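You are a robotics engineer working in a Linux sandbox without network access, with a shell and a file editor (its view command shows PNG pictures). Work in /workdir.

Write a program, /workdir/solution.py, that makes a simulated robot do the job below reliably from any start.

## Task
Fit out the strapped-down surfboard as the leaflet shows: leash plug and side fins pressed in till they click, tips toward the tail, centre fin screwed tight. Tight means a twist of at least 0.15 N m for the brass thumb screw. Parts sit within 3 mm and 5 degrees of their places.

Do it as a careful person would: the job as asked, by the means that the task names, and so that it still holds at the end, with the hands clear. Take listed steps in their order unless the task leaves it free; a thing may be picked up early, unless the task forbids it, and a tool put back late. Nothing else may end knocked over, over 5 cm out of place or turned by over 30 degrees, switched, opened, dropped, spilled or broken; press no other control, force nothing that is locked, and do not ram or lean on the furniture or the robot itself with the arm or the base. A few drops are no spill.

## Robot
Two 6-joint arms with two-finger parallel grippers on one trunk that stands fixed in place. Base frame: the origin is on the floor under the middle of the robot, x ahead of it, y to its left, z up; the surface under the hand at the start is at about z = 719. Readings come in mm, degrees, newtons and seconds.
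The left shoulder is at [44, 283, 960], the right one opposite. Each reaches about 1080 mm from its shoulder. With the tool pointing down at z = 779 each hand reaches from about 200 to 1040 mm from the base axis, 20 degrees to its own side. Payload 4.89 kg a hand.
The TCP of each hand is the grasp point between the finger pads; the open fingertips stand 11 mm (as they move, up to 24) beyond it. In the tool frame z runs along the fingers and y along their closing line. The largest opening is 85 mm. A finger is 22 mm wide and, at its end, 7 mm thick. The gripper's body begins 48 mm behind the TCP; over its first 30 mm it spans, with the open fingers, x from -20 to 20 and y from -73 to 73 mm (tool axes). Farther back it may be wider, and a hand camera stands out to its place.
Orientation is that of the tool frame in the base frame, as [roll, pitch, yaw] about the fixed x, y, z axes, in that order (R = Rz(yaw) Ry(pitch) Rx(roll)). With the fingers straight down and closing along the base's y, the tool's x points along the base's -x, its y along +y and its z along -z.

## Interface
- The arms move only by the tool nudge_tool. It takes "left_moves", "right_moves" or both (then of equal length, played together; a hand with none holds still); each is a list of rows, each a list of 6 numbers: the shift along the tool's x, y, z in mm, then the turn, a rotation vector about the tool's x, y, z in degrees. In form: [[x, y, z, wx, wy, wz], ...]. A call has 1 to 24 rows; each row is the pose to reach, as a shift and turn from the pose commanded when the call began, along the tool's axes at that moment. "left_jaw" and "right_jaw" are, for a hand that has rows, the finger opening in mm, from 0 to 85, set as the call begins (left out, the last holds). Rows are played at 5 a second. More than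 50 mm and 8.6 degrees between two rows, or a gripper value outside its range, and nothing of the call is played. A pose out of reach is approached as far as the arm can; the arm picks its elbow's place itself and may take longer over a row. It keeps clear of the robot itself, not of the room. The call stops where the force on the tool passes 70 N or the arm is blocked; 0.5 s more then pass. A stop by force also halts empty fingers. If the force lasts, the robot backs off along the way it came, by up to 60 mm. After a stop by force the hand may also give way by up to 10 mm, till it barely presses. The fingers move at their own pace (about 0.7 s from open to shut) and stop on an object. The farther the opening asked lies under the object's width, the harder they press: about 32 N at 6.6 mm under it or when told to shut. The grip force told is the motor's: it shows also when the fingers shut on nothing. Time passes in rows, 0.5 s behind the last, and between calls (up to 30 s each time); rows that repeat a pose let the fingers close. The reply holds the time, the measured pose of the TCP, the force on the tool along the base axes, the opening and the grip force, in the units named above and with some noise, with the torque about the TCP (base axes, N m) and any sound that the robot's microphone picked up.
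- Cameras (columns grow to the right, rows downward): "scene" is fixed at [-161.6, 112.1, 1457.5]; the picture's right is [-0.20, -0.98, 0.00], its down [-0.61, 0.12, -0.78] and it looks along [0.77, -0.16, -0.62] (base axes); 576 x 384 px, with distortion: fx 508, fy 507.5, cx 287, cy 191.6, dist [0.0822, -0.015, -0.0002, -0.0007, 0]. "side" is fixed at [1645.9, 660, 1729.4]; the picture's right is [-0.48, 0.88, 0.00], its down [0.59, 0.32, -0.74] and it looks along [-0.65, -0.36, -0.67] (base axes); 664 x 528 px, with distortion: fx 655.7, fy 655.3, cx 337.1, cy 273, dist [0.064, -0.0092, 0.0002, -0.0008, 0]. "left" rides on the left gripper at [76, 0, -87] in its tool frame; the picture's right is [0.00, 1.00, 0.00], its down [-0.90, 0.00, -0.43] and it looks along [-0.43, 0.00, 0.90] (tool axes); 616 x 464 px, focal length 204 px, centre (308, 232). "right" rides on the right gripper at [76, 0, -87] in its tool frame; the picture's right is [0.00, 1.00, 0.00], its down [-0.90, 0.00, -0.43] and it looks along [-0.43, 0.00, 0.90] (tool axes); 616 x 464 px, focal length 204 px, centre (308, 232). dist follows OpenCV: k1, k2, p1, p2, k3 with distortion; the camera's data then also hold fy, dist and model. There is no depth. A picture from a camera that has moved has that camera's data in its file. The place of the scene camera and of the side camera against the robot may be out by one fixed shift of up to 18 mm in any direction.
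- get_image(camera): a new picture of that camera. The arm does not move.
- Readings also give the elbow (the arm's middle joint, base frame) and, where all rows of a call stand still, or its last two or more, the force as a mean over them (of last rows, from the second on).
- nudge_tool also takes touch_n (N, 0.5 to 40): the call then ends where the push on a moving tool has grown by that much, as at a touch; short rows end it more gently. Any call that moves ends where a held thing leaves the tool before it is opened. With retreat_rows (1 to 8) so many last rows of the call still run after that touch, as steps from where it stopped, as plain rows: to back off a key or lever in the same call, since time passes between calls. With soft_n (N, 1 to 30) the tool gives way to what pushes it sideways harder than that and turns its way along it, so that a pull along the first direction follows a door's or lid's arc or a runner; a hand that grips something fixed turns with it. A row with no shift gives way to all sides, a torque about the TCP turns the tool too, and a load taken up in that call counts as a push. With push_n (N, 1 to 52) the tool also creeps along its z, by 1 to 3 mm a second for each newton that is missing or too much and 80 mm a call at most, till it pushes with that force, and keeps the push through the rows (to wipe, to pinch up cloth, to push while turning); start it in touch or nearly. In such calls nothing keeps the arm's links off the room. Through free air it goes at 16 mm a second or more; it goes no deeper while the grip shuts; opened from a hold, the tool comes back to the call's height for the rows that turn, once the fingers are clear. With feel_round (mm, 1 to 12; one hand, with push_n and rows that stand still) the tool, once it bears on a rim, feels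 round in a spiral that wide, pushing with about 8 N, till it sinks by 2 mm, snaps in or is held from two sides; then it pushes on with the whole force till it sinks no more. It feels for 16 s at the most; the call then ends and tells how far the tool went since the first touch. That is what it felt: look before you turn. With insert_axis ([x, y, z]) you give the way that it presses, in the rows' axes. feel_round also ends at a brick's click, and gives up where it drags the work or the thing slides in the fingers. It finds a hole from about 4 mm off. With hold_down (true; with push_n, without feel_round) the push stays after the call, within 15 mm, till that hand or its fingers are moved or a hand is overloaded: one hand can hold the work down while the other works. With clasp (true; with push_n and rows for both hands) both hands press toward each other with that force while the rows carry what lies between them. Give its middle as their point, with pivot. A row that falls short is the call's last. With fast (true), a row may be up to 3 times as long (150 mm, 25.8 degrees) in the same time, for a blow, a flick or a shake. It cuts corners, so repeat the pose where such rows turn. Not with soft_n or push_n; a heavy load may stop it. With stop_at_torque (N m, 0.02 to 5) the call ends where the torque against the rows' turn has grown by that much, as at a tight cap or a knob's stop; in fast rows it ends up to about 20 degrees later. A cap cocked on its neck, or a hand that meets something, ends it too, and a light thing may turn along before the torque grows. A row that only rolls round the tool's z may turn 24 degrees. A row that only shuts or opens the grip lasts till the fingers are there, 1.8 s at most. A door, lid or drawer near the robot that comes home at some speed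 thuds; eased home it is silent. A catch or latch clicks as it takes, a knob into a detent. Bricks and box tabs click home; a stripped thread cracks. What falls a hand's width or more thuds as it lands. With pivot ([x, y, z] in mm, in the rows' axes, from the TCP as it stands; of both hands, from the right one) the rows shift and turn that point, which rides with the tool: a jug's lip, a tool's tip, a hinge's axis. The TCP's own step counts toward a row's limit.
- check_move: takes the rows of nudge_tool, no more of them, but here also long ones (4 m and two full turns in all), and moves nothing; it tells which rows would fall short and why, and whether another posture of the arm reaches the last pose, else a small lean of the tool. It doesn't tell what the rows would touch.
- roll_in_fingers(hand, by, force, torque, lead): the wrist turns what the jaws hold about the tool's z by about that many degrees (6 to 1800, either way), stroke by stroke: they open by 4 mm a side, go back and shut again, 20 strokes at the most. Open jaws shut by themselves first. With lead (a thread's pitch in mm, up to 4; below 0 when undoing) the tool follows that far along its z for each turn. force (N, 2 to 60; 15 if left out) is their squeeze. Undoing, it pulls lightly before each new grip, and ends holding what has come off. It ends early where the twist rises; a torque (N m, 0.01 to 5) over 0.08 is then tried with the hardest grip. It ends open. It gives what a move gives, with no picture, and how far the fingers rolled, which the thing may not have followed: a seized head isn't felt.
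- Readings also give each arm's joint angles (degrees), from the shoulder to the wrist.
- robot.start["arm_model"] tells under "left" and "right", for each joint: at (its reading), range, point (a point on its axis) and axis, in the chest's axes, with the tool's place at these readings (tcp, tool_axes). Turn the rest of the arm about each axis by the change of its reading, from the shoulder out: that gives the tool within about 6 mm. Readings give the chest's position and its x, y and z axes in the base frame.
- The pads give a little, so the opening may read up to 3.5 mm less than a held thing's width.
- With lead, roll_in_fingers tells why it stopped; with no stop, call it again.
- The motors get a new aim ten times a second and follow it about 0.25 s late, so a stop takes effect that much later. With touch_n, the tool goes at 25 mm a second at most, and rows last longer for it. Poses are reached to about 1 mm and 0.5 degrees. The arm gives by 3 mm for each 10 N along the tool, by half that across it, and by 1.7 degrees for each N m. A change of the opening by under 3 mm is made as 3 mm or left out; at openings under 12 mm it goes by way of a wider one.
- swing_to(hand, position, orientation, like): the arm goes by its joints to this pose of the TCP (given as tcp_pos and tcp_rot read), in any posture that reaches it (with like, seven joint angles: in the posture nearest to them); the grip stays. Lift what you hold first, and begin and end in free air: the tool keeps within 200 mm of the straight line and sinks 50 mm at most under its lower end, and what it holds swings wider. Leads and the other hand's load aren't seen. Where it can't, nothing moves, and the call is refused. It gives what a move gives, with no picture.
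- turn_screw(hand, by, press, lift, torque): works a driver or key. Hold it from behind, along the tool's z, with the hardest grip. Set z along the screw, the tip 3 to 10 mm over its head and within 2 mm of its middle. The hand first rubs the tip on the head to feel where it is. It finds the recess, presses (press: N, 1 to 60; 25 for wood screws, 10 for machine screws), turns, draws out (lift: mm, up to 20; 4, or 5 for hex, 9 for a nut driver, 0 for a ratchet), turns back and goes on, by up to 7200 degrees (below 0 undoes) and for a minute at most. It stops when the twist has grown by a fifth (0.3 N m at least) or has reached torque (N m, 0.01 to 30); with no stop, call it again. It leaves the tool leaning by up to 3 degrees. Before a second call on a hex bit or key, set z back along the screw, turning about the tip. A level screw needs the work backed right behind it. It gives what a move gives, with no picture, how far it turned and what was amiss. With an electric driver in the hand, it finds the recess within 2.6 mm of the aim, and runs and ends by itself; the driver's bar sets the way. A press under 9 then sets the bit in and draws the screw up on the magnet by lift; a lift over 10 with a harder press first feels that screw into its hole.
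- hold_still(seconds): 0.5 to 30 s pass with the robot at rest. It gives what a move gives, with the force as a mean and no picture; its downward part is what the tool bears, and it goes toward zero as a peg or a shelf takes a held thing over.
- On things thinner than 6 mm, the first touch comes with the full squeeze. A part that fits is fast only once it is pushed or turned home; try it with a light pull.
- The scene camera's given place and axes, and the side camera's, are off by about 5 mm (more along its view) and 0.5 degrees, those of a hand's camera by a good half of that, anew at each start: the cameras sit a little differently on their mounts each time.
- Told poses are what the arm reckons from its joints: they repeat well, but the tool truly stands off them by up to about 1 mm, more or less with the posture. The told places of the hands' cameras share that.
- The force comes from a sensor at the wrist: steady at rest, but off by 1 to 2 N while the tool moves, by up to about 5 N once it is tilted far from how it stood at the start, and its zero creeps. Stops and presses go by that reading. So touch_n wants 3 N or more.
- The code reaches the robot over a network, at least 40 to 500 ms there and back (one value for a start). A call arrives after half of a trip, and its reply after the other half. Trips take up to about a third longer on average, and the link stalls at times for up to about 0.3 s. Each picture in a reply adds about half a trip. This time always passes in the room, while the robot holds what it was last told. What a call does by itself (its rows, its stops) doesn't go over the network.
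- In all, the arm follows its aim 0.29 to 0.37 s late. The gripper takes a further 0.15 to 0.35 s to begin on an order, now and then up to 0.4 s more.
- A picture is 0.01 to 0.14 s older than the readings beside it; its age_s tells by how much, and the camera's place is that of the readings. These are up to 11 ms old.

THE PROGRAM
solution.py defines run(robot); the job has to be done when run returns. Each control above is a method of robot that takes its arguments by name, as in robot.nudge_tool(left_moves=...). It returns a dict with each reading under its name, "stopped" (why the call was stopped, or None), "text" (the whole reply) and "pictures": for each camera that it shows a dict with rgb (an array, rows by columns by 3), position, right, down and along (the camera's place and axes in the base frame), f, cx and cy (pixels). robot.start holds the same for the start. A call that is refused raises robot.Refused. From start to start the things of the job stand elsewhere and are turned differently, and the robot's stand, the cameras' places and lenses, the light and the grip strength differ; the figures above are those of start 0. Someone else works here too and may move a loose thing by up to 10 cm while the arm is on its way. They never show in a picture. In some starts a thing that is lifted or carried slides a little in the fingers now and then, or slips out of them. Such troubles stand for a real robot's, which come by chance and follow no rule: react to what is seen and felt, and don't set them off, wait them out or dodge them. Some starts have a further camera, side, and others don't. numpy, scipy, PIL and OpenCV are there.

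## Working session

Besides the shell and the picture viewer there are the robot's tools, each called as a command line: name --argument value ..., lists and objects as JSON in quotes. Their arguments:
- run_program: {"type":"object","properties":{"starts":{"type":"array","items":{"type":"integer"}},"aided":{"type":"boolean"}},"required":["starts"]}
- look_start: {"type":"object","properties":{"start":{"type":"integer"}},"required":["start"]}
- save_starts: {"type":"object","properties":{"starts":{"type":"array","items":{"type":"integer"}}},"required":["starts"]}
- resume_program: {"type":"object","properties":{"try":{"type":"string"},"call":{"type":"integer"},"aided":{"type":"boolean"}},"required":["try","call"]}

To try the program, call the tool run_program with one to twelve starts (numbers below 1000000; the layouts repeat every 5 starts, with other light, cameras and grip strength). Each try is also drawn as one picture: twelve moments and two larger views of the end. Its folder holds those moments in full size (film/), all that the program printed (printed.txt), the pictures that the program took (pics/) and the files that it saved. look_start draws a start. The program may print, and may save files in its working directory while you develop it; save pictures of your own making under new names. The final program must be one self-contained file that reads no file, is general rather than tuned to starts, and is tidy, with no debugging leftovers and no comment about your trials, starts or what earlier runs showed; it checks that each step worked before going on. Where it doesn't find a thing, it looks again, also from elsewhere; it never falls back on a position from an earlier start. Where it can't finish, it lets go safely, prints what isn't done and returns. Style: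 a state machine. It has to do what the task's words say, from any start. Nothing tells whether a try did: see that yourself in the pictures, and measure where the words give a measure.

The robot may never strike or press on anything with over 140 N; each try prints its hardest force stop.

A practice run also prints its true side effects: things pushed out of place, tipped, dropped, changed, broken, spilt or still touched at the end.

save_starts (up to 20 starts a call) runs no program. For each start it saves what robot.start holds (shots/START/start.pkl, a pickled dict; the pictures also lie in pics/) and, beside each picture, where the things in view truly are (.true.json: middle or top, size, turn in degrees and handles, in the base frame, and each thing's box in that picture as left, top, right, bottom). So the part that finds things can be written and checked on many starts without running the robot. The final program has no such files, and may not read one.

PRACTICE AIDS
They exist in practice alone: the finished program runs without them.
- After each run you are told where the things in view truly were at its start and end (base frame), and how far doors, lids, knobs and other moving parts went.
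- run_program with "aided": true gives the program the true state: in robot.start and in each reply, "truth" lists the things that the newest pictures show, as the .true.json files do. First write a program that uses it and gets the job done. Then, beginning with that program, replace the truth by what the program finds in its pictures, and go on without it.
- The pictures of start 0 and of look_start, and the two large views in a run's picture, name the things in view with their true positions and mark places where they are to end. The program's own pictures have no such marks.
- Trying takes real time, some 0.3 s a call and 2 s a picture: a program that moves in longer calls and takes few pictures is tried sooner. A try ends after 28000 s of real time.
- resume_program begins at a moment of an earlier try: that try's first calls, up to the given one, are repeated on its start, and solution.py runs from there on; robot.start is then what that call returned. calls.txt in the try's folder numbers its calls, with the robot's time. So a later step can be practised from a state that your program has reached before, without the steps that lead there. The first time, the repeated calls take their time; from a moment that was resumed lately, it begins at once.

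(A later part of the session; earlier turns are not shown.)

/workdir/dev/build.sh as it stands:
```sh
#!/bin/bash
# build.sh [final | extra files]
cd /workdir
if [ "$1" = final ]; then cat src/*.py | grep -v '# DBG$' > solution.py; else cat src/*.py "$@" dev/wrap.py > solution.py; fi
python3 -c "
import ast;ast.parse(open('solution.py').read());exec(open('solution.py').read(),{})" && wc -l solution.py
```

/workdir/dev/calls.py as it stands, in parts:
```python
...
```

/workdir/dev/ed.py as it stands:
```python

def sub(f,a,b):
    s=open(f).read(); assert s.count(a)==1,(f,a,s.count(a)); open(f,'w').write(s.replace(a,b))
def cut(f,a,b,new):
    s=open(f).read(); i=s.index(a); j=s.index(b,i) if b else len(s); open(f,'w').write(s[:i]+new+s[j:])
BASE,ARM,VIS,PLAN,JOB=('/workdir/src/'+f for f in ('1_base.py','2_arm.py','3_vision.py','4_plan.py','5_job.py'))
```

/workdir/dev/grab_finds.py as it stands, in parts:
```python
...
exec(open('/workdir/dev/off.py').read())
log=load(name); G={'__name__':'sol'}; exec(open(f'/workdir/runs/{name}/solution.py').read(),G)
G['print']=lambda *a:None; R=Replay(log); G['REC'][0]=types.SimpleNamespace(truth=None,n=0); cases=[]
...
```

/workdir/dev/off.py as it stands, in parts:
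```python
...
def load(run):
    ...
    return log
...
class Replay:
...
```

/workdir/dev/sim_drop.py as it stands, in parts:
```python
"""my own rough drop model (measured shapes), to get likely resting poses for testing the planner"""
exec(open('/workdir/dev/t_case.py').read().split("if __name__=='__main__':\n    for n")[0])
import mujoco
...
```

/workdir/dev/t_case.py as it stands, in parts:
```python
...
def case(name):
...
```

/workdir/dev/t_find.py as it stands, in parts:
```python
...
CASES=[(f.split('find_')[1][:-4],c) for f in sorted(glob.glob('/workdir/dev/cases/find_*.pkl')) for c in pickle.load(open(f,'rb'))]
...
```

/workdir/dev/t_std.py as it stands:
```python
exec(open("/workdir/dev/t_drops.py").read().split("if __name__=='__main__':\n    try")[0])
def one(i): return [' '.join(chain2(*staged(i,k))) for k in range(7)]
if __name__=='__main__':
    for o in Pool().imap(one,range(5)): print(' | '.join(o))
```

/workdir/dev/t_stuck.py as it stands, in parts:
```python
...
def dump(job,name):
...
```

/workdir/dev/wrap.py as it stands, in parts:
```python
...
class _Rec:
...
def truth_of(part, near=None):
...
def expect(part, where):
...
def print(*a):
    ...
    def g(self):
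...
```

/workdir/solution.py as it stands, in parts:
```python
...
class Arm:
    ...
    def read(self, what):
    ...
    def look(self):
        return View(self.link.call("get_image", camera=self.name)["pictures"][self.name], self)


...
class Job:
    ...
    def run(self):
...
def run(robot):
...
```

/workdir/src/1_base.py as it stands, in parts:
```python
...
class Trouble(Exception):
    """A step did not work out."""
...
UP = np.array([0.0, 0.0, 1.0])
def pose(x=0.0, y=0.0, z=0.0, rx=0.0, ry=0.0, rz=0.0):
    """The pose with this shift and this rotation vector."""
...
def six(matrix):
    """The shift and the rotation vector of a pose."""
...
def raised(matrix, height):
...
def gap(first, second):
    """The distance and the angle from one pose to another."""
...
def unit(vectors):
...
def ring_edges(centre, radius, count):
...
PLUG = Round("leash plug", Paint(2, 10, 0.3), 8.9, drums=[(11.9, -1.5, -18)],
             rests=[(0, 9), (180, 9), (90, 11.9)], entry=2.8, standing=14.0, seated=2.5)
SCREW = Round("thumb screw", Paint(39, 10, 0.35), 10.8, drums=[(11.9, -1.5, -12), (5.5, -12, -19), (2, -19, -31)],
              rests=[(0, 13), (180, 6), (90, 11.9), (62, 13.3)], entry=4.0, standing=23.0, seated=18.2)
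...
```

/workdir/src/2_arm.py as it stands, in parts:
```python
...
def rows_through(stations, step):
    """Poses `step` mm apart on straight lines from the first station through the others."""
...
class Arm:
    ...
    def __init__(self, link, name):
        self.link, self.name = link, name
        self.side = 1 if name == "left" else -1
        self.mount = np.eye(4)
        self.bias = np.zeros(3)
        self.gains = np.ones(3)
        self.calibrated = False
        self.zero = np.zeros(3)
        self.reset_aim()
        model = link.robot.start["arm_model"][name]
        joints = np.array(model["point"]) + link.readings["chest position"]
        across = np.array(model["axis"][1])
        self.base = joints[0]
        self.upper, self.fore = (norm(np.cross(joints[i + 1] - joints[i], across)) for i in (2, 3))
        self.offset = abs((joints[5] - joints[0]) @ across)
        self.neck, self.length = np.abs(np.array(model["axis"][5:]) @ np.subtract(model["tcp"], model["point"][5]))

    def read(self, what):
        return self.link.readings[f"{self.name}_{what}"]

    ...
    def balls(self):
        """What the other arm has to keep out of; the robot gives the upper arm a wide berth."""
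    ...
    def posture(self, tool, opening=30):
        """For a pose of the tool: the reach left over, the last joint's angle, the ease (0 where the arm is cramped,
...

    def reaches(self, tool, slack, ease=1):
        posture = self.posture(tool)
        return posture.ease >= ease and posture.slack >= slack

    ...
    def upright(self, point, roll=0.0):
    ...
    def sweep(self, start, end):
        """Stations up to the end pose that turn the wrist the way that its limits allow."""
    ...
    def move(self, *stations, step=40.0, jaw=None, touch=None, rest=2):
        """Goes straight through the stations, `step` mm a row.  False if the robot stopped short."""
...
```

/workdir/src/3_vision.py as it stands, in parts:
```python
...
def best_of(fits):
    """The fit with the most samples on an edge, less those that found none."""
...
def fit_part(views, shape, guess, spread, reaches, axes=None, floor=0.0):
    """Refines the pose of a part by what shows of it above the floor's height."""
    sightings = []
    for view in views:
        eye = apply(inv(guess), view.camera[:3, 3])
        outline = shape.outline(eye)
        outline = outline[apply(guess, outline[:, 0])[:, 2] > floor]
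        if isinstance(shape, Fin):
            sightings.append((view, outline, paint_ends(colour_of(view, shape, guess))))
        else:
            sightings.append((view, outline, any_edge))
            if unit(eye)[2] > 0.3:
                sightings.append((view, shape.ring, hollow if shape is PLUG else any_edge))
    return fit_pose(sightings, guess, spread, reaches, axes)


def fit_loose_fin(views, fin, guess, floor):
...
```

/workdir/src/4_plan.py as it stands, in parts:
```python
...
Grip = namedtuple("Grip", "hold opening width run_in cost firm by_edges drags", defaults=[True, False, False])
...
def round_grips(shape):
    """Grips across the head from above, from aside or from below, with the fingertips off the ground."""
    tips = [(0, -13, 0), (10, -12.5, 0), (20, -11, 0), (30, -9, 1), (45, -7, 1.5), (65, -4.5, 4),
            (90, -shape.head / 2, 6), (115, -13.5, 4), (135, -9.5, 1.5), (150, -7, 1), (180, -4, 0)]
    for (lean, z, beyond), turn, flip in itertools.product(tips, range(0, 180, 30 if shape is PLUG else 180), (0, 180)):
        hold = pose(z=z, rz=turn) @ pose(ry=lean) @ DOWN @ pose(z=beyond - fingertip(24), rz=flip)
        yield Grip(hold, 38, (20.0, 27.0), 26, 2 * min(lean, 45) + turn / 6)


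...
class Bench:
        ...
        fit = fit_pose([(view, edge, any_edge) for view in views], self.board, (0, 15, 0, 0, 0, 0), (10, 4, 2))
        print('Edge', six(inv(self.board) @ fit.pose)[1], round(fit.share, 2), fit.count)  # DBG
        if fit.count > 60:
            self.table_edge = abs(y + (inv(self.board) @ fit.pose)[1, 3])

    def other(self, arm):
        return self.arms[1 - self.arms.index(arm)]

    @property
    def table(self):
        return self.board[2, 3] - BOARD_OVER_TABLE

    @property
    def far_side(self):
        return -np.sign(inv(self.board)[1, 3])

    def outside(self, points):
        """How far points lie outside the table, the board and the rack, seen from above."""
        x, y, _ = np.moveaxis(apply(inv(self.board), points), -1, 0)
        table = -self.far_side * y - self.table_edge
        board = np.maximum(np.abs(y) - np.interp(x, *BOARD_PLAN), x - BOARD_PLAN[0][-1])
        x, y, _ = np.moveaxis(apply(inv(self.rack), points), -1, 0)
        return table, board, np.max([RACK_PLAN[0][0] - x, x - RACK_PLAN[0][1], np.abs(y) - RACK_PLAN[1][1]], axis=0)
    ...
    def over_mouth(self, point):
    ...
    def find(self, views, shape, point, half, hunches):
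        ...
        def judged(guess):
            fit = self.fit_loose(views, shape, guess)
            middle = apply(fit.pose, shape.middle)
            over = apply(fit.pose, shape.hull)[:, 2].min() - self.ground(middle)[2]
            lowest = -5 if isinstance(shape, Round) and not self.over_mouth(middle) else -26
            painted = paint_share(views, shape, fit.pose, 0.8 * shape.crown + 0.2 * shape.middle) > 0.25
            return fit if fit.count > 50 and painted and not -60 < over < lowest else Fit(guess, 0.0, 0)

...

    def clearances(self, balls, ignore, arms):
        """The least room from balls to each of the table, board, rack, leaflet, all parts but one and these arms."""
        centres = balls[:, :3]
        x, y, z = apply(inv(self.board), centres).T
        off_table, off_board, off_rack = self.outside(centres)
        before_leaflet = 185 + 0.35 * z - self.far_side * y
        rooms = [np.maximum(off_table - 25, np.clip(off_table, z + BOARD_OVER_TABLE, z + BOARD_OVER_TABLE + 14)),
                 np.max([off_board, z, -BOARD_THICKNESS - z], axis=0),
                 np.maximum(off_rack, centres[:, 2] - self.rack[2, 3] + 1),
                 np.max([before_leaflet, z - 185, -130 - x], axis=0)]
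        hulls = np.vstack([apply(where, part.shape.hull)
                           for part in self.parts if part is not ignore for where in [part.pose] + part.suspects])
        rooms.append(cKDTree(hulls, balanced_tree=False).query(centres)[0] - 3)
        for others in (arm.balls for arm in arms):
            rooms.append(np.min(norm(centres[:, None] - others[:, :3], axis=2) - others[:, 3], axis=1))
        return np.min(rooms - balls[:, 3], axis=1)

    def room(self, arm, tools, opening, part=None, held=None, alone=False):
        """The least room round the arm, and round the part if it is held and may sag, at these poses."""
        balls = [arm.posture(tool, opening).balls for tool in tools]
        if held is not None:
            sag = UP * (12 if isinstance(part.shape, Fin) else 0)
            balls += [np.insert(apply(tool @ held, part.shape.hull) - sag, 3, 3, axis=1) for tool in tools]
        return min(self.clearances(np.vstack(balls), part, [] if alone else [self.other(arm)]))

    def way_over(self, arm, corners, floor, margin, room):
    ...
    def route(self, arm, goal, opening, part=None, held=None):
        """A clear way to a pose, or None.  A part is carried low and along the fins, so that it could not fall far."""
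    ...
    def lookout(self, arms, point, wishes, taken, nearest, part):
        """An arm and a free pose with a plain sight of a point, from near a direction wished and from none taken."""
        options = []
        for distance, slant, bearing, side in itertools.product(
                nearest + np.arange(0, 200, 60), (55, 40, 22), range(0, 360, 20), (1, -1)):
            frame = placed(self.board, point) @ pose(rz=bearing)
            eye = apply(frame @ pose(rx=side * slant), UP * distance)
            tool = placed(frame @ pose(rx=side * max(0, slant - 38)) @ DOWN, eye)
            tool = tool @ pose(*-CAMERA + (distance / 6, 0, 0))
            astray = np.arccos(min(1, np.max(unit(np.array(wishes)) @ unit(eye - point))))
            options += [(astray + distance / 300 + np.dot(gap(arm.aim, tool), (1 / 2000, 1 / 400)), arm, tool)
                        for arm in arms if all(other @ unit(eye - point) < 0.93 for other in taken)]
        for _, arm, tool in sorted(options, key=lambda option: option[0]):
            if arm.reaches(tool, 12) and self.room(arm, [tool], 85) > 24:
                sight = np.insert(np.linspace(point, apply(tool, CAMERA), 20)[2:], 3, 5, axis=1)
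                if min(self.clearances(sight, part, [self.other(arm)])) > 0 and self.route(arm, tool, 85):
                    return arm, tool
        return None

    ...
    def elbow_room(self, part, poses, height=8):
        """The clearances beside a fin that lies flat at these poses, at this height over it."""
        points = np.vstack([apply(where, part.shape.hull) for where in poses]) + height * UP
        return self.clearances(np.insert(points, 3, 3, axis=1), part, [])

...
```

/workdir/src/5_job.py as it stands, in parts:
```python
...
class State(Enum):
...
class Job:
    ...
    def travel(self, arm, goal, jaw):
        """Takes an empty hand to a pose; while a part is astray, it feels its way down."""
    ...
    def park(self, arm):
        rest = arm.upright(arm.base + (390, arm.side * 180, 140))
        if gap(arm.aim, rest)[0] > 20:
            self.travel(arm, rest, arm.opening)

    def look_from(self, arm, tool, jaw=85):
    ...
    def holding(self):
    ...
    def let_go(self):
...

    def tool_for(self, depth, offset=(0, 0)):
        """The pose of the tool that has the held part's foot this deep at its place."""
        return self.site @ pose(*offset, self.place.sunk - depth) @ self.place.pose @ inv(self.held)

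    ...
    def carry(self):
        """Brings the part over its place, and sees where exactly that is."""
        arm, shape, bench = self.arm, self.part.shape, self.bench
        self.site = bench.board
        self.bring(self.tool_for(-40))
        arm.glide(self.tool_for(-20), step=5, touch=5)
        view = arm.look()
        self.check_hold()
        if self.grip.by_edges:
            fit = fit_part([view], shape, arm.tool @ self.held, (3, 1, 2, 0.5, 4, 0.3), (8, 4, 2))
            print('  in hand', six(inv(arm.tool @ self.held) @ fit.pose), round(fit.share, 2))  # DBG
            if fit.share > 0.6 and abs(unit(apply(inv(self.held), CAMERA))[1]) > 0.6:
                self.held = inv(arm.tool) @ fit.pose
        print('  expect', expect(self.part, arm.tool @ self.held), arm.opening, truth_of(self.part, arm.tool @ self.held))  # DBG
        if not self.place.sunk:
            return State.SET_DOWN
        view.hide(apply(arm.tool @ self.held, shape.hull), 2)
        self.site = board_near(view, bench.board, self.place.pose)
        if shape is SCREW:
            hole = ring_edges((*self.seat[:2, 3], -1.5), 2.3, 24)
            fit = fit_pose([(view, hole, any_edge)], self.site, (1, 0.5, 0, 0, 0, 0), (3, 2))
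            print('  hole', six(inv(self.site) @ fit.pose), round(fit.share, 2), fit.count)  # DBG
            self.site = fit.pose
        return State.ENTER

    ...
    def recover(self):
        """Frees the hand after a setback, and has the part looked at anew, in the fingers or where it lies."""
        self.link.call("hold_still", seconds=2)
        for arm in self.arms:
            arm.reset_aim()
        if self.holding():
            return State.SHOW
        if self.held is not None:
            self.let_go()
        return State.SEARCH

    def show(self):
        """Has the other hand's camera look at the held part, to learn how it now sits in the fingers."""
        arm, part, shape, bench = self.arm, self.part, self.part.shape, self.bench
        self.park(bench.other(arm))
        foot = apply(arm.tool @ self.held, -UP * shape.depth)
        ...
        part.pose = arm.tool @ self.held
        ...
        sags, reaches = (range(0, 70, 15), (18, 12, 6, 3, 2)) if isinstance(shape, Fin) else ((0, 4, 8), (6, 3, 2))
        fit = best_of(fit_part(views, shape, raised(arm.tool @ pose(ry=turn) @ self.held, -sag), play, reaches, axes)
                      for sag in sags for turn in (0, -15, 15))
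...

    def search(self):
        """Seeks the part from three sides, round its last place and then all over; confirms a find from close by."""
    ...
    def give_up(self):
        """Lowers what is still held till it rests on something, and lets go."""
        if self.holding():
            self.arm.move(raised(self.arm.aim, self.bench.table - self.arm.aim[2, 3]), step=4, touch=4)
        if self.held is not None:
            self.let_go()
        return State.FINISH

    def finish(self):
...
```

```bash
cd /workdir && cat dev/t_case.py | head -40; grep -n "LOCATE\|== .*locate" runs/042_start110/dbg.txt | tail -8; python3 dev/calls.py 042_start106 left 168 178 pics | cut -c1-200;  grep -n "== " runs/042_start106/dbg.txt | tail -16 | head -8
```

```text
exec(open('/workdir/dev/t_cover.py').read().split("if __name__=='__main__'")[0])
SH={s.name:s for s in (PLUG,SCREW,TEAL,ORANGE,YELLOW)}
def case(name):
    d=pickle.load(open(f'/workdir/dev/cases/{name}.pkl','rb')); link=Link(types.SimpleNamespace(start=d['start'])); arms=[Arm(link,n) for n in('left','right')]
    b=Bench(arms,d['board']); b.rack=d['rack']; b.table_edge=d['edge']
    for n,w,sl,fp,fi in d['parts']:
        p=Part(SH[n],w,sl); p.first_pose=fp; p.fitted=fi; b.parts.append(p)
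    for a in arms: park(a)
    p=b.parts[d['who']]; p.turn_seen=tilt(p.pose)<3
    return b,[s for s in leaflet(b.far_side) if s.name==d['step']][0],p
def who(b,balls,part):
    rs=[min(b.clearances(x[None],part,[])) for x in balls]; i=int(np.argmin(rs)); return '%.0f t%d b%d%s'%(rs[i],i//(len(balls)//4),i%(len(balls)//4),apply(inv(b.board),balls[i,:3]).round().astype(int))
def explain(b,s,p,lim=-12):
    places=b.places(s,p)
    print('places',len(places),'dragable',''.join('.x'[int(b.drag_cost(p,p.pose,b.board@q.pose)<np.inf)] for q in places))
    for arm in b.arms:
        for g in grips_for(p.shape):
          for w in alike(p.shape,p.pose):
            tool=w@g.hold
            if tool[2,2]>0.1: continue
            tools=[tool, tool @ pose(z=-g.run_in / 2), tool @ pose(z=-g.run_in), raised(tool, 26)]
            P=[arm.posture(t,g.opening) for t in tools]
            sl,e=min(q.slack for q in P),min(q.ease for q in P)
            r=b.room(arm,tools,g.opening,p,alone=True)
            if sl<-10 or r<lim or e<0: continue
            print('  ',arm.name,round(g.cost),'D'*g.drags+'E'*g.by_edges,'lean %.0f'%(180-tilt(tool)),'s%.0f e%.1f'%(sl,e),who(b,np.vstack([q.balls for q in P]),p),''.join('.x'[int(min(b.strain(arm,g,p,[x,raised(x,26)]) for x in alike(p.shape,b.board@q.pose))<np.inf)] for q in places))
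if __name__=='__main__':
    for n in sys.argv[1:]:
        b,s,p=case(n); print(n,s.name,six(inv(b.board)@p.pose)); t=time.time(); w=p.pose; o=chain2(b,s,p); print(o,round(time.time()-t)); o[-1][0] in 'NL' and explain(b,s,p)
120:== #179 t=529 locate
121:LOCATE: there is no clear way for the right arm
140:== #201 t=597 locate
141:LOCATE: there is no clear way for the right arm
160:== #223 t=663 locate
161:LOCATE: there is no clear way for the right arm
180:== #245 t=730 locate
181:LOCATE: there is no clear way for the right arm
74:== #111 t=282 grasp
76:== #114 t=292 carry
79:== #116 t=298 recover
80:== #119 t=306 search
95:== #144 t=384 choose
97:== #144 t=384 locate
98:== #147 t=396 grasp
100:== #150 t=405 carryTraceback (most recent call last):
  File "/workdir/dev/calls.py", line 8, in <module>
    if len(sys.argv)>5: save('/tmp/a.png',tile([V[max(k for k in V if k<=int(a))].rgb for a in sys.argv[5:]],3))
                                                  ~~~^^^^^^^^^^^^^^^^^^^^^^^^^^^
  File "/workdir/dev/calls.py", line 8, in <genexpr>
    if len(sys.argv)>5: save('/tmp/a.png',tile([V[max(k for k in V if k<=int(a))].rgb for a in sys.argv[5:]],3))
                                                                         ~~~^^^
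ValueError: invalid literal for int() with base 10: 'pics'
```

```bash
cd /workdir && cat > dev/t_slips.py <<'E'
import glob,re,collections
C=collections.defaultdict(lambda:[0,0])
for f in sorted(glob.glob('/workdir/runs/0[2-9]*/dbg.txt')):
    k=None;t=''
    for l in open(f):
        m=re.match(r'[Ff]ound.* E\[.*?\] y\S+ t(\d+)',l.strip())
        if m: t=str(round(int(m[1])/30)*30)
        m=re.match(r'(.*?) (left|right) cost \d+ (g\w+)',l)
        if m: k=(m[1].split()[-1],m[3] if 'fin' not in m[1] or int(re.sub(r'\D','',m[3]))>125 else 'face',t if 'fin' not in m[1] else ''); t=''
        if l.startswith('  shut') and k: C[k][0]+=1
        if re.match(r'\w+: .*(slipped|not in the fingers)',l) and k and not inj: C[k][1]+=1
        if l.startswith('INJECT'): inj=True
        if l.startswith('  shut'): inj=False
for k in sorted(C): print(k,C[k])
E
python3 dev/t_slips.py
```

```text
('fin', 'face', '') [184, 13]
('fin', 'g150E', '') [19, 1]
('fin', 'g295', '') [1, 0]
('fin', 'g300', '') [16, 0]
('fin', 'g310', '') [1, 0]
('fin', 'g320', '') [6, 0]
('fin', 'g330', '') [1, 0]
('fin', 'g340', '') [6, 1]
('fin', 'g500E', '') [8, 0]
('fin', 'g520E', '') [2, 0]
('fin', 'g600E', '') [1, 0]
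('fin', 'g900E', '') [3, 1]
('plug', 'g0', '') [18, 4]
('plug', 'g0', '0') [12, 0]
('plug', 'g25', '0') [1, 0]
('plug', 'g40', '90') [1, 0]
('plug', 'g5', '') [5, 0]
('plug', 'g5', '0') [1, 0]
('plug', 'g60', '90') [1, 0]
('plug', 'g90', '180') [1, 0]
('plug', 'g90', '90') [2, 0]
('screw', 'g0', '') [16, 1]
('screw', 'g0', '0') [2, 0]
('screw', 'g0', '60') [1, 0]
('screw', 'g20', '') [4, 2]
('screw', 'g40', '60') [2, 0]
('screw', 'g60', '90') [3, 0]
('screw', 'g90', '180') [6, 3]
('screw', 'g90', '90') [2, 0]
```

```bash
cd /workdir && python3 dev/calls.py 042_start106 left 147 160 147 158 160 | cut -c1-200; cat > /tmp/t3.py <<'E'
exec(open('/workdir/dev/t_case.py').read().split("if __name__")[0])
import io,contextlib
name=sys.argv[1]; N=int(sys.argv[2])
log=load(name); G={'__name__':'sol'}; exec(open(f'/workdir/runs/{name}/solution.py').read(),G)
G['print']=lambda *a:None; R=Replay(log,N); G['REC'][0]=types.SimpleNamespace(truth=None,n=0)
def stop(self,state):
    if R.n>=N: raise End
    return old(self,state)
old=G['Job'].after_trouble_in; G['Job'].after_trouble_in=stop
job=G['Job'](R)
try: job.run()
except End: pass
b=job.bench
pickle.dump(dict(start={k:v for k,v in log[0][2].items() if k!='pictures'},board=b.board,rack=b.rack,edge=b.table_edge,parts=[(p.shape.name,p.pose,p.slot,p.first_pose,p.fitted) for p in b.parts],who=b.parts.index(job.part),step=job.todo[0].name,aims=[a.aim for a in b.arms],grip=tuple(job.grip),arm=b.arms.index(job.arm)),open(f'/workdir/dev/cases/{name}.pkl','wb'))
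E
cp /tmp/t3.py dev/grab_case.py; OMP_NUM_THREADS=1 python3 dev/grab_case.py 042_start110 179 & OMP_NUM_THREADS=1 python3 dev/grab_finds.py 042_start108; wait
```

```text
148 grasp 18 26.0 [265.1 -35.6  30.8] [-0.  0. -1.] F [ 0.7 -1.2  0.4] M [0.18 0.11 0.01] 
149 grasp 7 6.5 [265.1 -35.6  30.9] [-0.  0. -1.] F [ 0.7 -1.   0.6] M [0.15 0.07 0.03] 
150 grasp 8 5.6 [265.4 -35.7  56.8] [-0.  0. -1.] F [ 0.4 -0.7 -1.5] M [0.11 0.06 0.  ] 
151 carry 24 4.7 [-99.3   0.  142. ] [-0.  0. -1.] F [ 0.8 -1.  -0.8] M [0.14 0.18 0.  ] 
152 carry 2 4.7 [-99.5  -0.2 142. ] [-0.  0. -1.] F [ 0.9 -1.  -0.7] M [0.13 0.21 0.01] 
153 carry 7 4.7 [-99.7  -0.1 127.8] [ 0.01  0.   -1.  ] F [ 0.3 -1.  -0.9] M [0.16 0.11 0.01] stopped in row 6 (le
155 show 6 4.7 [-99.7  -0.1 147. ] [ 0.01  0.   -1.  ] F [ 0.6 -0.8 -1.5] M [ 0.1   0.17 -0.01] 
042_start108 12Traceback (most recent call last):
  File "/workdir/dev/grab_case.py", line 1, in <module>
    exec(open('/workdir/dev/t_case.py').read().split("if __name__")[0])
    ~~~~^^^^^^^^^^^^^^^^^^^^^^^^^^^^^^^^^^^^^^^^^^^^^^^^^^^^^^^^^^^^^^^
  File "<string>", line 1
    exec(open('/workdir/dev/t_cover.py').read().split("
                                                      ^
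SyntaxError: unterminated string literal (detected at line 1)
```

View /tmp/a.png

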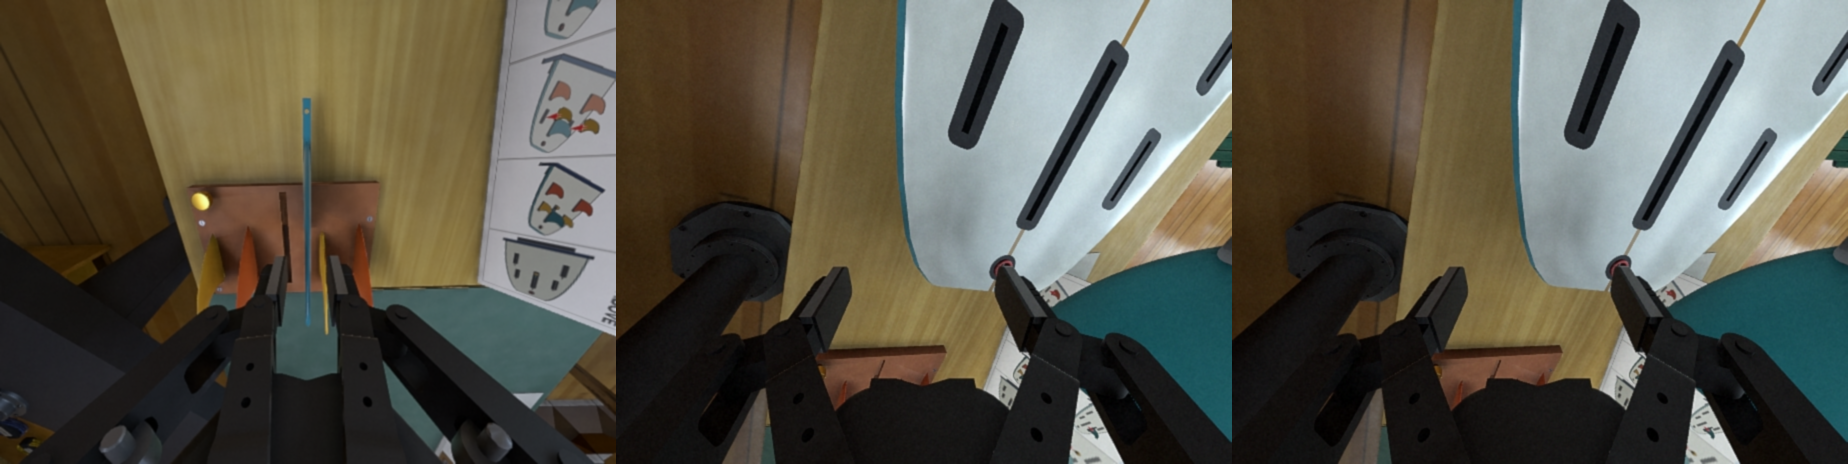

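```bash
cd /workdir && sed -i '1s/.*/exec(open("\/workdir\/dev\/off.py").read())/' dev/grab_case.py && OMP_NUM_THREADS=1 python3 dev/grab_case.py 042_start110 179; cat > /tmp/t4.py <<'E'
exec(open('/workdir/dev/t_case.py').read().rsplit("if __name__",1)[0])
b,s,p=case('042_start110'); d=pickle.load(open('/workdir/dev/cases/042_start110.pkl','rb'))
arm=b.arms[d['arm']]; arm.aim=d['aims'][d['arm']]; g=Grip(*d['grip']); goal=p.pose@g.hold@pose(z=-g.run_in)
print(six(arm.aim),six(goal),goal[:3,2],b.route(arm,goal,85) is not None)
for t in [arm.aim]+rows_through([arm.aim]+arm.sweep(arm.aim,goal),60)[::3]+[raised(goal,h) for h in (0,20,40,80,120,160,200,250)]:
    q=arm.posture(t,85); print(t[:3,3],t[:3,2],'slack %.0f roll %.0f ease %.1f'%q[:3],b.clearances(q.balls,None,[b.other(arm)]).round())
E
OMP_NUM_THREADS=1 python3 /tmp/t4.py; OMP_NUM_THREADS=1 python3 dev/t_find.py old | grep 042_
```

```text
[ 449.94 -599.93 1099.96  -65.91 -167.48   -0.01] [385.87 171.66 764.2  149.35 -51.74  54.36] [ 0.51 -0.4  -0.77] False
[ 449.94 -599.93 1099.96] [-0.  0. -1.] slack 326 roll 0 ease 6.3 [374. 599. 356.  98. 390. 477.]
[ 447.81 -574.21 1088.77] [ 0.01 -0.02 -1.  ] slack 348 roll -3 ease 5.7 [362. 580. 344.  86. 361. 471.]
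[ 441.4  -497.05 1055.19] [ 0.06 -0.06 -1.  ] slack 407 roll -11 ease 4.2 [327. 527. 309.  74. 277. 474.]
[ 435.3  -423.57 1023.21] [ 0.12 -0.1  -0.99] slack 453 roll -17 ease 3.4 [292. 483. 274. 103. 205. 500.]
[ 429.81 -357.43  994.43] [ 0.16 -0.14 -0.98] slack 482 roll -24 ease 3.3 [259. 444. 241. 132. 147. 456.]
[ 424.32 -291.29  965.65] [ 0.21 -0.17 -0.96] slack 499 roll -30 ease 3.1 [227. 391. 209. 165. 113. 410.]
[ 418.82 -225.16  936.87] [ 0.25 -0.22 -0.94] slack 493 roll -36 ease 3.4 [195. 341. 177. 202.  85. 356.]
[ 413.33 -159.02  908.1 ] [ 0.3  -0.25 -0.92] slack 474 roll -43 ease 4.1 [164. 296. 146. 241.  38. 282.]
[407.23 -85.53 876.12] [ 0.35 -0.29 -0.89] slack 433 roll -49 ease 5.7 [132. 249. 114. 286.  25. 203.]
[400.82  -8.38 842.54] [ 0.4  -0.32 -0.86] slack 378 roll -57 ease 5.2 [100. 181.  82. 336.  34. 121.]
[393.56  79.07 804.49] [ 0.45 -0.36 -0.82] slack 300 roll -66 ease 4.4 [ 67. 128.  49. 393.  60.  32.]
[385.87 171.66 764.2 ] [ 0.51 -0.4  -0.77] slack 211 roll -76 ease 1.6 [ 48. 161.  86. 451.  30. -48.]
[385.87 171.66 764.2 ] [ 0.51 -0.4  -0.77] slack 211 roll -76 ease 1.6 [ 48. 161.  86. 451.  30. -48.]
[385.87 171.66 784.2 ] [ 0.51 -0.4  -0.77] slack 211 roll -76 ease 1.6 [ 59. 161.  86. 458.  49. -46.]
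[385.87 171.66 804.2 ] [ 0.51 -0.4  -0.77] slack 209 roll -76 ease 1.6 [ 74. 161.  86. 465.  68. -40.]
[385.87 171.66 844.2 ] [ 0.51 -0.4  -0.77] slack 205 roll -76 ease 1.6 [114. 184.  97. 479. 108. -41.]
[385.87 171.66 884.2 ] [ 0.51 -0.4  -0.77] slack 198 roll -76 ease 1.6 [154. 194. 136. 493. 148. -34.]
[385.87 171.66 924.2 ] [ 0.51 -0.4  -0.77] slack 189 roll -76 ease 1.6 [194. 196. 176. 507. 187. -32.]
[385.87 171.66 964.2 ] [ 0.51 -0.4  -0.77] slack 177 roll -76 ease 1.6 [234. 196. 216. 521. 227. -26.]
[ 385.87  171.66 1014.2 ] [ 0.51 -0.4  -0.77] slack 159 roll -76 ease 1.6 [284. 203. 266. 532. 276. -18.]
163 042_start108 #128 teal c h270 MISS s0.00 n0 e27 (array([121., -61., -15.]), 0)
169 042_start108 #247 thumb  h270 FALSE s0.91 n143 e21 (array([-299., -126.,   15.]), 180)
170 042_start108 #257 thumb  h70 FALSE s0.75 n137 e20 (array([-299., -126.,   15.]), 180)
171 042_start108 #295 thumb  h270 FALSE s0.90 n163 e21 (array([-199.,   -0.,   15.]), 180)
172 042_start108 #309 thumb  h70 FALSE s0.79 n137 e20 (array([-199.,   -0.,   15.]), 180)
```

```bash
cd /workdir && cat > /tmp/t5.py <<'E'
exec(open('/workdir/dev/t_chk.py').read().rsplit("if __name__",1)[0])
for a in b.arms: a.aim=a.upright(a.base + (390, a.side * 180, 140))
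L=[]
for n,st,t in out:
    a=A[n]; m=re.search(r'\(row (\d+): ([^;]*); short by ([\d.]+) mm and ([\d.]+)',t)
    B=b.other(a).balls; P=a.posture(st[-1],85); x=P.balls; D=norm(x[:,None,:3]-B[:,:3],axis=2)-x[:,None,3]-B[:,3]
    if D.min()<25 or m and 'other' in m[2]: L.append((round(D.min()),*map(int,np.unravel_index(D.argmin(),D.shape)),round(P.ease,1),m and (int(m[1])-len(st),m[2][-12:],m[3])))
for l in sorted(L,key=lambda l:l[0]): print(*l)
print(b.arms[0].balls[-7:])
E
OMP_NUM_THREADS=1 python3 /tmp/t5.py | tail -52
```

```text
-18 28 40 0.5 (-1, "robot's body", '46.0')
-17 26 40 3.2 None
-16 28 41 -1.3 (-2, 'he shoulder)', '44.0')
-12 22 40 -11.8 (0, "robot's body", '29.0')
-12 26 41 0.9 None
-11 23 40 -5.7 (-1, 'he other arm', '83.0')
-10 26 43 3.3 None
-7 26 40 3.8 None
-6 23 40 -8.0 (-1, 'he other arm', '26.0')
-5 27 40 3.5 None
-5 26 40 -6.2 (-1, 'he other arm', '145.0')
-4 20 41 4.4 None
-4 26 40 -9.0 (-1, 'he other arm', '47.0')
-1 25 40 -0.6 None
0 26 40 1.3 (-1, 'he other arm', '25.0')
2 26 40 4.4 None
3 14 40 4.9 None
3 26 40 1.7 (-1, 'he shoulder)', '58.0')
4 26 40 -5.9 (-1, 'he other arm', '51.0')
5 26 40 0.0 (-1, 'he shoulder)', '27.0')
6 29 40 4.2 None
7 8 40 1.6 (-1, 'he shoulder)', '33.0')
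7 26 40 3.6 None
10 26 40 0.5 (-1, 'he other arm', '20.0')
11 20 40 4.4 None
11 29 41 2.8 (-1, 'he shoulder)', '8.0')
11 29 41 4.2 None
12 26 41 3.1 (-1, 'he shoulder)', '30.0')
13 12 40 1.5 None
14 28 40 2.5 None
14 26 42 3.9 None
15 26 40 1.2 (-2, 'he shoulder)', '41.0')
15 29 40 3.7 None
15 25 40 4.6 (-1, 'he shoulder)', '53.0')
15 29 40 4.3 None
16 26 41 1.4 None
17 29 41 3.2 (-1, 'he shoulder)', '9.0')
17 3 41 -2.5 None
18 29 41 3.5 (-1, 'he shoulder)', '52.0')
18 26 41 0.6 None
21 22 40 -10.5 (0, "robot's body", '127.0')
21 2 40 -8.3 (0, "robot's body", '22.0')
24 27 41 5.3 None
37 26 40 -5.1 (-1, 'he other arm', '10.0')
54 22 40 -11.0 (-1, 'he other arm', '27.0')
[[ 154.02  318.99  960.1   105.  ]
 [ 143.97  309.63 1029.59  105.  ]
 [ 133.92  300.27 1099.08  105.  ]
 [ 123.87  290.92 1168.57  105.  ]
 [ 113.81  281.56 1238.06  105.  ]
 [ 103.76  272.2  1307.55  105.  ]
 [  93.71  262.85 1377.04  105.  ]]
```

```bash
cd /workdir && cat > /tmp/e.py <<'E'
exec(open('/workdir/dev/ed.py').read())
sub(ARM,'''    @property
    def balls(self):
        """What the other arm has to keep out of; the robot gives the upper arm a wide berth."""
        posture = self.posture(self.aim, self.opening)
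        return np.vstack([posture.balls, np.insert(np.linspace(*posture.upper_arm, 7), 3, 105, axis=1)])

''','')
sub(ARM,'''    def reaches(self,''','''    def keep_out(self, tool):
        """Balls that the other arm has to keep out of; the robot gives the upper arm a wide berth."""
        posture = self.posture(tool, self.opening)
        return np.vstack([posture.balls, np.insert(np.linspace(*posture.upper_arm, 7), 3, 105, axis=1)])

    def reaches(self,''')
sub(ARM,'''model["point"][5]))
''','''model["point"][5]))
        self.rest = self.upright(self.base + (390, self.side * 180, 140))
        self.keep_out_at_rest = self.keep_out(self.rest)
''')
sub(JOB,'''        rest = arm.upright(arm.base + (390, arm.side * 180, 140))
        if gap(arm.aim, rest)[0] > 20:
            self.travel(arm, rest, arm.opening)
''','''        if gap(arm.aim, arm.rest)[0] > 20:
            self.travel(arm, arm.rest, arm.opening)
''')
sub(PLAN,'''    def clearances(self, balls, ignore, arms):
        """The least room from balls to each of the table, board, rack, leaflet, all parts but one and these arms."""''',
'''    def clearances(self, balls, ignore, others=None):
        """The least room from balls to each of the table, board, rack, leaflet, all parts but one and other balls."""''')
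sub(PLAN,'''        for others in (arm.balls for arm in arms):
''','''        if others is not None:
''')
sub(PLAN,'''held=None, alone=False):
        """The least room round the arm, and round the part if it is held and may sag, at these poses."""
''','''held=None, alone=False):
        """The least room round the arm, and round the part if it is held and may sag, at these poses.

        The other arm counts as it stands, or at its rest if this one is to work alone.
        """
''')
sub(PLAN,'(12 if isinstance(part.shape, Fin) else 0)','(22 if isinstance(part.shape, Fin) else 0)')
sub(PLAN,'''        return min(self.clearances(np.vstack(balls), part, [] if alone else [self.other(arm)]))
''','''        other = self.other(arm)
        keep_out = other.keep_out_at_rest if alone else other.keep_out(other.aim)
        return min(self.clearances(np.vstack(balls), part, keep_out))
''')
sub(PLAN,'''                if min(self.clearances(sight, part, [self.other(arm)])) > 0 and self.route(arm, tool, 85):
''','''                other = self.other(arm)
                if min(self.clearances(sight, part, other.keep_out(other.aim))) > 0 and self.route(arm, tool, 85):
''')
sub(PLAN,'axis=1), part, [])','axis=1), part)')
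sub(PLAN,'(135, -9.5, 1.5), (150, -7, 1), (180, -4, 0)]','(135, -11.7, 4.6), (150, -7.5, 1.5), (180, -4, 0)]')
cut(JOB,'''        fit = best_of(fit_part(views, shape, raised(arm.tool @ pose(ry=turn)''','''        self.held = inv(arm.tool) @ fit.pose
        self.grip =''','''        for turns in ((0, -15, 15), range(-120, 121, 15)):
            guesses = [arm.tool @ pose(ry=turn) @ inv(arm.tool) @ raised(arm.tool @ self.held, -sag)
                       for sag in sags for turn in turns]
            fit = best_of(fit_part(views, shape, guess, play, reaches, axes) for guess in guesses)
            print('  shown', six(inv(part.pose) @ fit.pose), round(fit.share, 2), fit.count, len(views), expect(part, fit.pose), truth_of(part, fit.pose))  # DBG
            if fit.share > 0.5:
                break
        else:
            self.park(bench.other(arm))
            self.put_down()
            raise Trouble(f"the {shape.name} is not made out in the fingers")
''')
sub(JOB,'''        """Lowers what is still held till it rests on something, and lets go."""
        if self.holding():
            self.arm.move(raised(self.arm.aim, self.bench.table - self.arm.aim[2, 3]), step=4, touch=4)
        if self.held is not None:
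            self.let_go()
        return State.FINISH
''','''        self.put_down()
        return State.FINISH
''')
sub(JOB,'''    def tool_for(self,''','''    def put_down(self):
        """Lowers what is still held till it rests on something, and lets go."""
        if self.holding():
            self.arm.move(raised(self.arm.aim, self.bench.table - self.arm.aim[2, 3]), step=4, touch=4)
        if self.held is not None:
            self.let_go()

    def tool_for(self,''')
sub(JOB,'''        if self.held is not None:
            self.let_go()
        return State.SEARCH
''','''        self.put_down()
        return State.SEARCH
''')
E
python3 /tmp/e.py; sed -i 's/,part,\[\])/,part)/' dev/t_case.py; OMP_NUM_THREADS=1 python3 dev/t_find.py show 170 172 | cut -c1-150
```

```text
  spots [22.61]
    fit 0.75 137 [-299.   -125.79   10.88   -0.      0.    -69.46] 0
    fit 0.73 134 [-299.02 -125.79   10.89   -0.      0.     95.4 ] 0
    fit 0.79 84 [-298.9  -125.72    0.    141.73 -110.97    0.  ] 180
(0.7486338797814208, 137) 20.174991555372934
  spots [24.76]
    fit 0.79 137 [-198.9    -0.27   10.62    0.      0.      0.  ] 0
    fit 0.77 135 [-198.91   -0.26   10.59   -0.      0.     68.64] 0
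    fit 0.0 0 [ 258.89 -170.87  -53.78    0.      0.    103.88] 0
(0.7873563218390804, 137) 20.431338405100686
```

View /tmp/a.png

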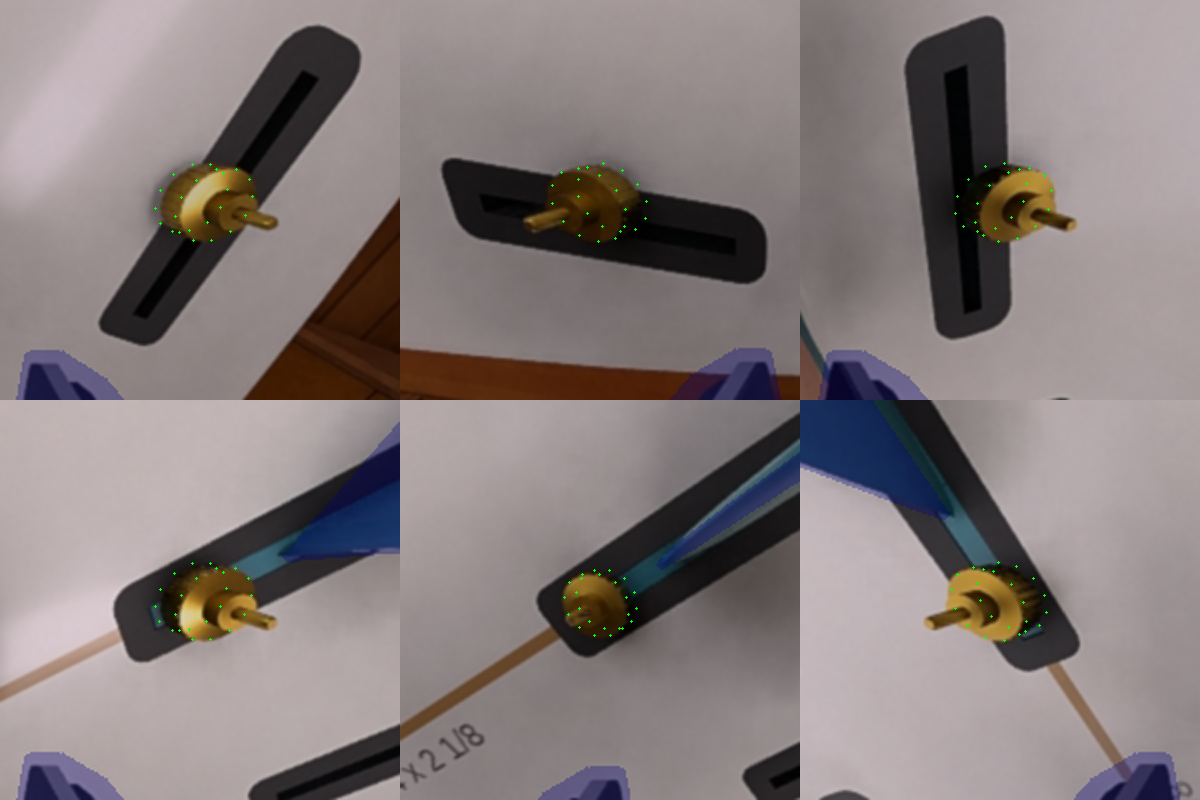

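```bash
cd /workdir && cat > /tmp/e.py <<'E'
exec(open('/workdir/dev/ed.py').read())
sub(VIS,'''                sightings.append((view, shape.ring, hollow if shape is PLUG else any_edge))
''','''                sightings.append((view, shape.ring, hollow if shape is PLUG else any_edge))
            elif unit(eye)[2] < -0.3 and shape is SCREW:
                sightings.append((view, ring_edges(-UP * shape.head, shape.radius - 0.7, 40), any_edge))
''')
sub(PLAN,'''            lowest = -5 if isinstance(shape, Round) and not self.over_mouth(middle) else -26
''','''            lowest = -26 if isinstance(shape, Fin) else -5 - self.over_mouth(middle) * (shape.depth - shape.seated - 2)
''')
E
python3 /tmp/e.py; export OMP_NUM_THREADS=1; python3 dev/t_find.py show 170 172 | cut -c1-150; (for s in 105 107 109 111; do python3 dev/grab_finds.py 042_start$s; done) & (for s in 112 113 114 ; do python3 dev/grab_finds.py 042_start$s; done); wait; python3 - <<'E'
exec(open('/workdir/dev/t_find.py').read().rsplit("if __name__",1)[0])
open('/tmp/ids','w').write(' '.join(str(i) for i,(n,c) in enumerate(CASES) if c['parts'][c['who']][0]=='thumb screw'))
E
python3 dev/t_find.py old | grep 042_; cat /tmp/ids | wc -w
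```

```text
  spots [22.61]
    fit 0.74 168 [-299.01 -125.79    0.    141.73 -110.97    0.  ] 180
    fit 0.74 165 [-299.03 -125.84    0.    -61.09  169.32    0.  ] 180
    fit 0.0 0 [-299.2  -125.83    9.69   -0.      0.     95.4 ] 0
(0.7433628318584071, 168) 1.493525312529853
  spots [24.76]
    fit 0.72 161 [-198.95   -0.31    0.   -152.56  -95.53    0.  ] 180
    fit 0.0 0 [-199.14   -0.48   10.51    0.      0.      0.  ] 0
    fit 0.0 0 [ 258.89 -170.87  -53.78    0.      0.    103.88] 0
(0.7219730941704036, 161) 1.453430049034086
042_start112 12
042_start113 12
042_start105 30
042_start114 10
042_start107 10
Still running in the background as job /tmp/bash_jobs.1000/5d586ca28706 (pid 12098).
```

```bash
cd /workdir && tail -n +16 /tmp/bash_jobs.1000/5d586ca28706/stdout; export OMP_NUM_THREADS=1; timeout 560 python3 dev/t_find.py $(cat /tmp/ids) | grep -v " none " | cut -c1-110
```

```text
042_start109 12
042_start111 8
171 042_start105 #297 thumb  h270 FALSE s0.72 n161 e-1 None
172 042_start105 #308 thumb  h70 FALSE s0.84 n86 e-1 None
173 042_start105 #331 thumb  h270 FALSE s0.69 n51 e1577 (array([-868.,  655., -801.]), 62)
175 042_start105 #352 thumb  h270 FALSE s0.52 n60 e1629 (array([-868.,  655., -801.]), 62)
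177 042_start105 #372 thumb  h270 FALSE s0.63 n89 e1288 (array([-868.,  655., -801.]), 62)
179 042_start105 #393 thumb  h270 FALSE s0.57 n80 e1458 (array([-868.,  655., -801.]), 62)
181 042_start105 #414 thumb  h270 FALSE s0.61 n55 e1615 (array([-868.,  655., -801.]), 62)
183 042_start105 #436 thumb  h270 FALSE s0.73 n56 e1579 (array([-868.,  655., -801.]), 62)
185 042_start105 #458 thumb  h270 FALSE s0.62 n98 e1520 (array([-868.,  655., -801.]), 62)
189 042_start105 #501 thumb  h270 FALSE s0.49 n111 e1464 (array([-868.,  655., -801.]), 62)
203 042_start108 #128 teal c h270 MISS s0.00 n0 e27 (array([121., -61., -15.]), 0)
209 042_start108 #247 thumb  h270 FALSE s0.91 n143 e21 (array([-299., -126.,   15.]), 180)
210 042_start108 #257 thumb  h70 FALSE s0.75 n137 e20 (array([-299., -126.,   15.]), 180)
211 042_start108 #295 thumb  h270 FALSE s0.90 n163 e21 (array([-199.,   -0.,   15.]), 180)
212 042_start108 #309 thumb  h70 FALSE s0.79 n137 e20 (array([-199.,   -0.,   15.]), 180)
235 042_start112 #127 teal c h270 MISS s0.00 n0 e59 (array([142., -26., -15.]), 0)
238 042_start112 #193 thumb  h70 MISS s0.57 n119 e13 (array([-195.,   -7.,   12.]), 89)
240 042_start112 #218 thumb  h70 MISS s0.62 n113 e14 (array([-195.,   -7.,   12.]), 89)
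52
171 042_start105 #297 thumb  h270 FALSE s0.82 n177 e-1 None
172 042_start105 #308 thumb  h70 FALSE s0.77 n172 e-1 None
173 042_start105 #331 thumb  h270 FALSE s0.69 n51 e1577 (array([-868.,  655., -801.]), 62)
175 042_start105 #352 thumb  h270 FALSE s0.52 n60 e1629 (array([-868.,  655., -801.]), 62)
177 042_start105 #372 thumb  h270 FALSE s0.74 n109 e1291 (array([-868.,  655., -801.]), 62)
179 042_start105 #393 thumb  h270 FALSE s0.57 n80 e1458 (array([-868.,  655., -801.]), 62)
181 042_start105 #414 thumb  h270 FALSE s0.54 n121 e1613 (array([-868.,  655., -801.]), 62)
183 042_start105 #436 thumb  h270 FALSE s0.73 n56 e1579 (array([-868.,  655., -801.]), 62)
185 042_start105 #458 thumb  h270 FALSE s0.62 n98 e1520 (array([-868.,  655., -801.]), 62)
189 042_start105 #501 thumb  h270 FALSE s0.49 n111 e1464 (array([-868.,  655., -801.]), 62)
199 042_start107 #240 thumb  h270 ok s0.90 n207 e1 (array([ 186., -122.,  -82.]), 62)
200 042_start107 #249 thumb  h70 ok s0.75 n147 e1 (array([ 186., -122.,  -82.]), 62)
205 042_start108 #180 thumb  h270 ok s0.91 n187 e2 (array([ -72., -136.,   15.]), 180)
206 042_start108 #190 thumb  h70 ok s0.83 n208 e1 (array([ -72., -136.,   15.]), 180)
207 042_start108 #217 thumb  h270 ok s0.83 n179 e1 (array([-291., -100.,   15.]), 180)
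208 042_start108 #227 thumb  h70 ok s0.82 n186 e1 (array([-291., -100.,   15.]), 180)
209 042_start108 #247 thumb  h270 ok s0.84 n182 e2 (array([-299., -126.,   15.]), 180)
210 042_start108 #257 thumb  h70 ok s0.74 n168 e1 (array([-299., -126.,   15.]), 180)
211 042_start108 #295 thumb  h270 ok s0.89 n196 e1 (array([-199.,   -0.,   15.]), 180)
212 042_start108 #309 thumb  h70 ok s0.72 n161 e1 (array([-199.,   -0.,   15.]), 180)
221 042_start109 #252 thumb  h270 ok s0.90 n200 e1 (array([127., -67., -75.]), 180)
222 042_start109 #262 thumb  h70 ok s0.72 n165 e1 (array([127., -67., -75.]), 180)
223 042_start109 #287 thumb  h270 ok s0.91 n156 e0 (array([-273.,  -51.,   12.]), 90)
224 042_start109 #296 thumb  h70 ok s0.73 n213 e1 (array([-273.,  -51.,   12.]), 90)
231 042_start111 #240 thumb  h270 ok s0.82 n187 e1 (array([-198., -125.,    8.]), 62)
232 042_start111 #249 thumb  h70 ok s0.80 n187 e1 (array([-198., -125.,    8.]), 62)
237 042_start112 #184 thumb  h270 ok s0.80 n206 e1 (array([-195.,   -7.,   12.]), 89)
238 042_start112 #193 thumb  h70 MISS s0.57 n119 e13 (array([-195.,   -7.,   12.]), 89)
239 042_start112 #205 thumb  h270 ok s0.70 n52 e14 (array([-195.,   -7.,   12.]), 89)
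240 042_start112 #218 thumb  h70 MISS s0.62 n113 e14 (array([-195.,   -7.,   12.]), 89)
241 042_start112 #231 thumb  h270 ok s0.80 n241 e1 (array([-195.,   -7.,   12.]), 89)
242 042_start112 #245 thumb  h70 ok s0.80 n193 e0 (array([-195.,   -7.,   12.]), 89)
243 042_start112 #274 thumb  h270 ok s0.91 n230 e1 (array([-273.,  -55.,   12.]), 90)
244 042_start112 #284 thumb  h70 ok s0.79 n195 e1 (array([-273.,  -55.,   12.]), 90)
253 042_start113 #238 thumb  h270 ok s0.71 n148 e4 (array([ -40., -167.,  -75.]), 180)
254 042_start113 #247 thumb  h70 ok s0.78 n173 e1 (array([ -40., -167.,  -75.]), 180)
255 042_start113 #274 thumb  h270 ok s0.87 n217 e1 (array([-271.,  -45.,   12.]), 90)
256 042_start113 #284 thumb  h70 ok s0.79 n190 e1 (array([-271.,  -45.,   12.]), 90)
263 042_start114 #220 thumb  h270 ok s0.78 n165 e2 (array([-57., -61.,  15.]), 180)
264 042_start114 #231 thumb  h70 ok s0.79 n118 e1 (array([-57., -61.,  15.]), 180)
265 042_start114 #255 thumb  h270 ok s0.96 n163 e1 (array([-269.,  -56.,   12.]), 90)
266 042_start114 #264 thumb  h70 ok s0.75 n218 e1 (array([-269.,  -56.,   12.]), 90)
Counter({'ok': 30, 'FALSE': 10, 'none': 10, 'MISS': 2})
```

```bash
cd /workdir && cat dev/i_screw.py dev/i_plug.py; dev/build.sh dev/i_screw.py dev/inject.py; OMP_NUM_THREADS=1 python3 dev/t_std.py
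```

```text
SALT = 1
WHERE = (0.05, 1.0)
KEEP = ("leash plug", "centre fin", "thumb screw")
DROP = ("thumb screw",) * 4 + ("leash plug",) * 2
SALT = 1
WHERE = (0.05, 1.0)
KEEP = ("leash plug",)
DROP = KEEP * 4
2038 solution.py
r0 | l0 | l0 | l35 | l0 | l0 | l0
l0 | l0 | l0 | l25 | l0 | l0 | l0
r0 | r0 | r20 | r10>s-299 l150 | r10 | r45 | r0
r0 | r0 | r0 | r0>s-299 l150 | r0 | r30 | r0
r0 | l0 | l0 | l10 | l0 | l0 | l0
```

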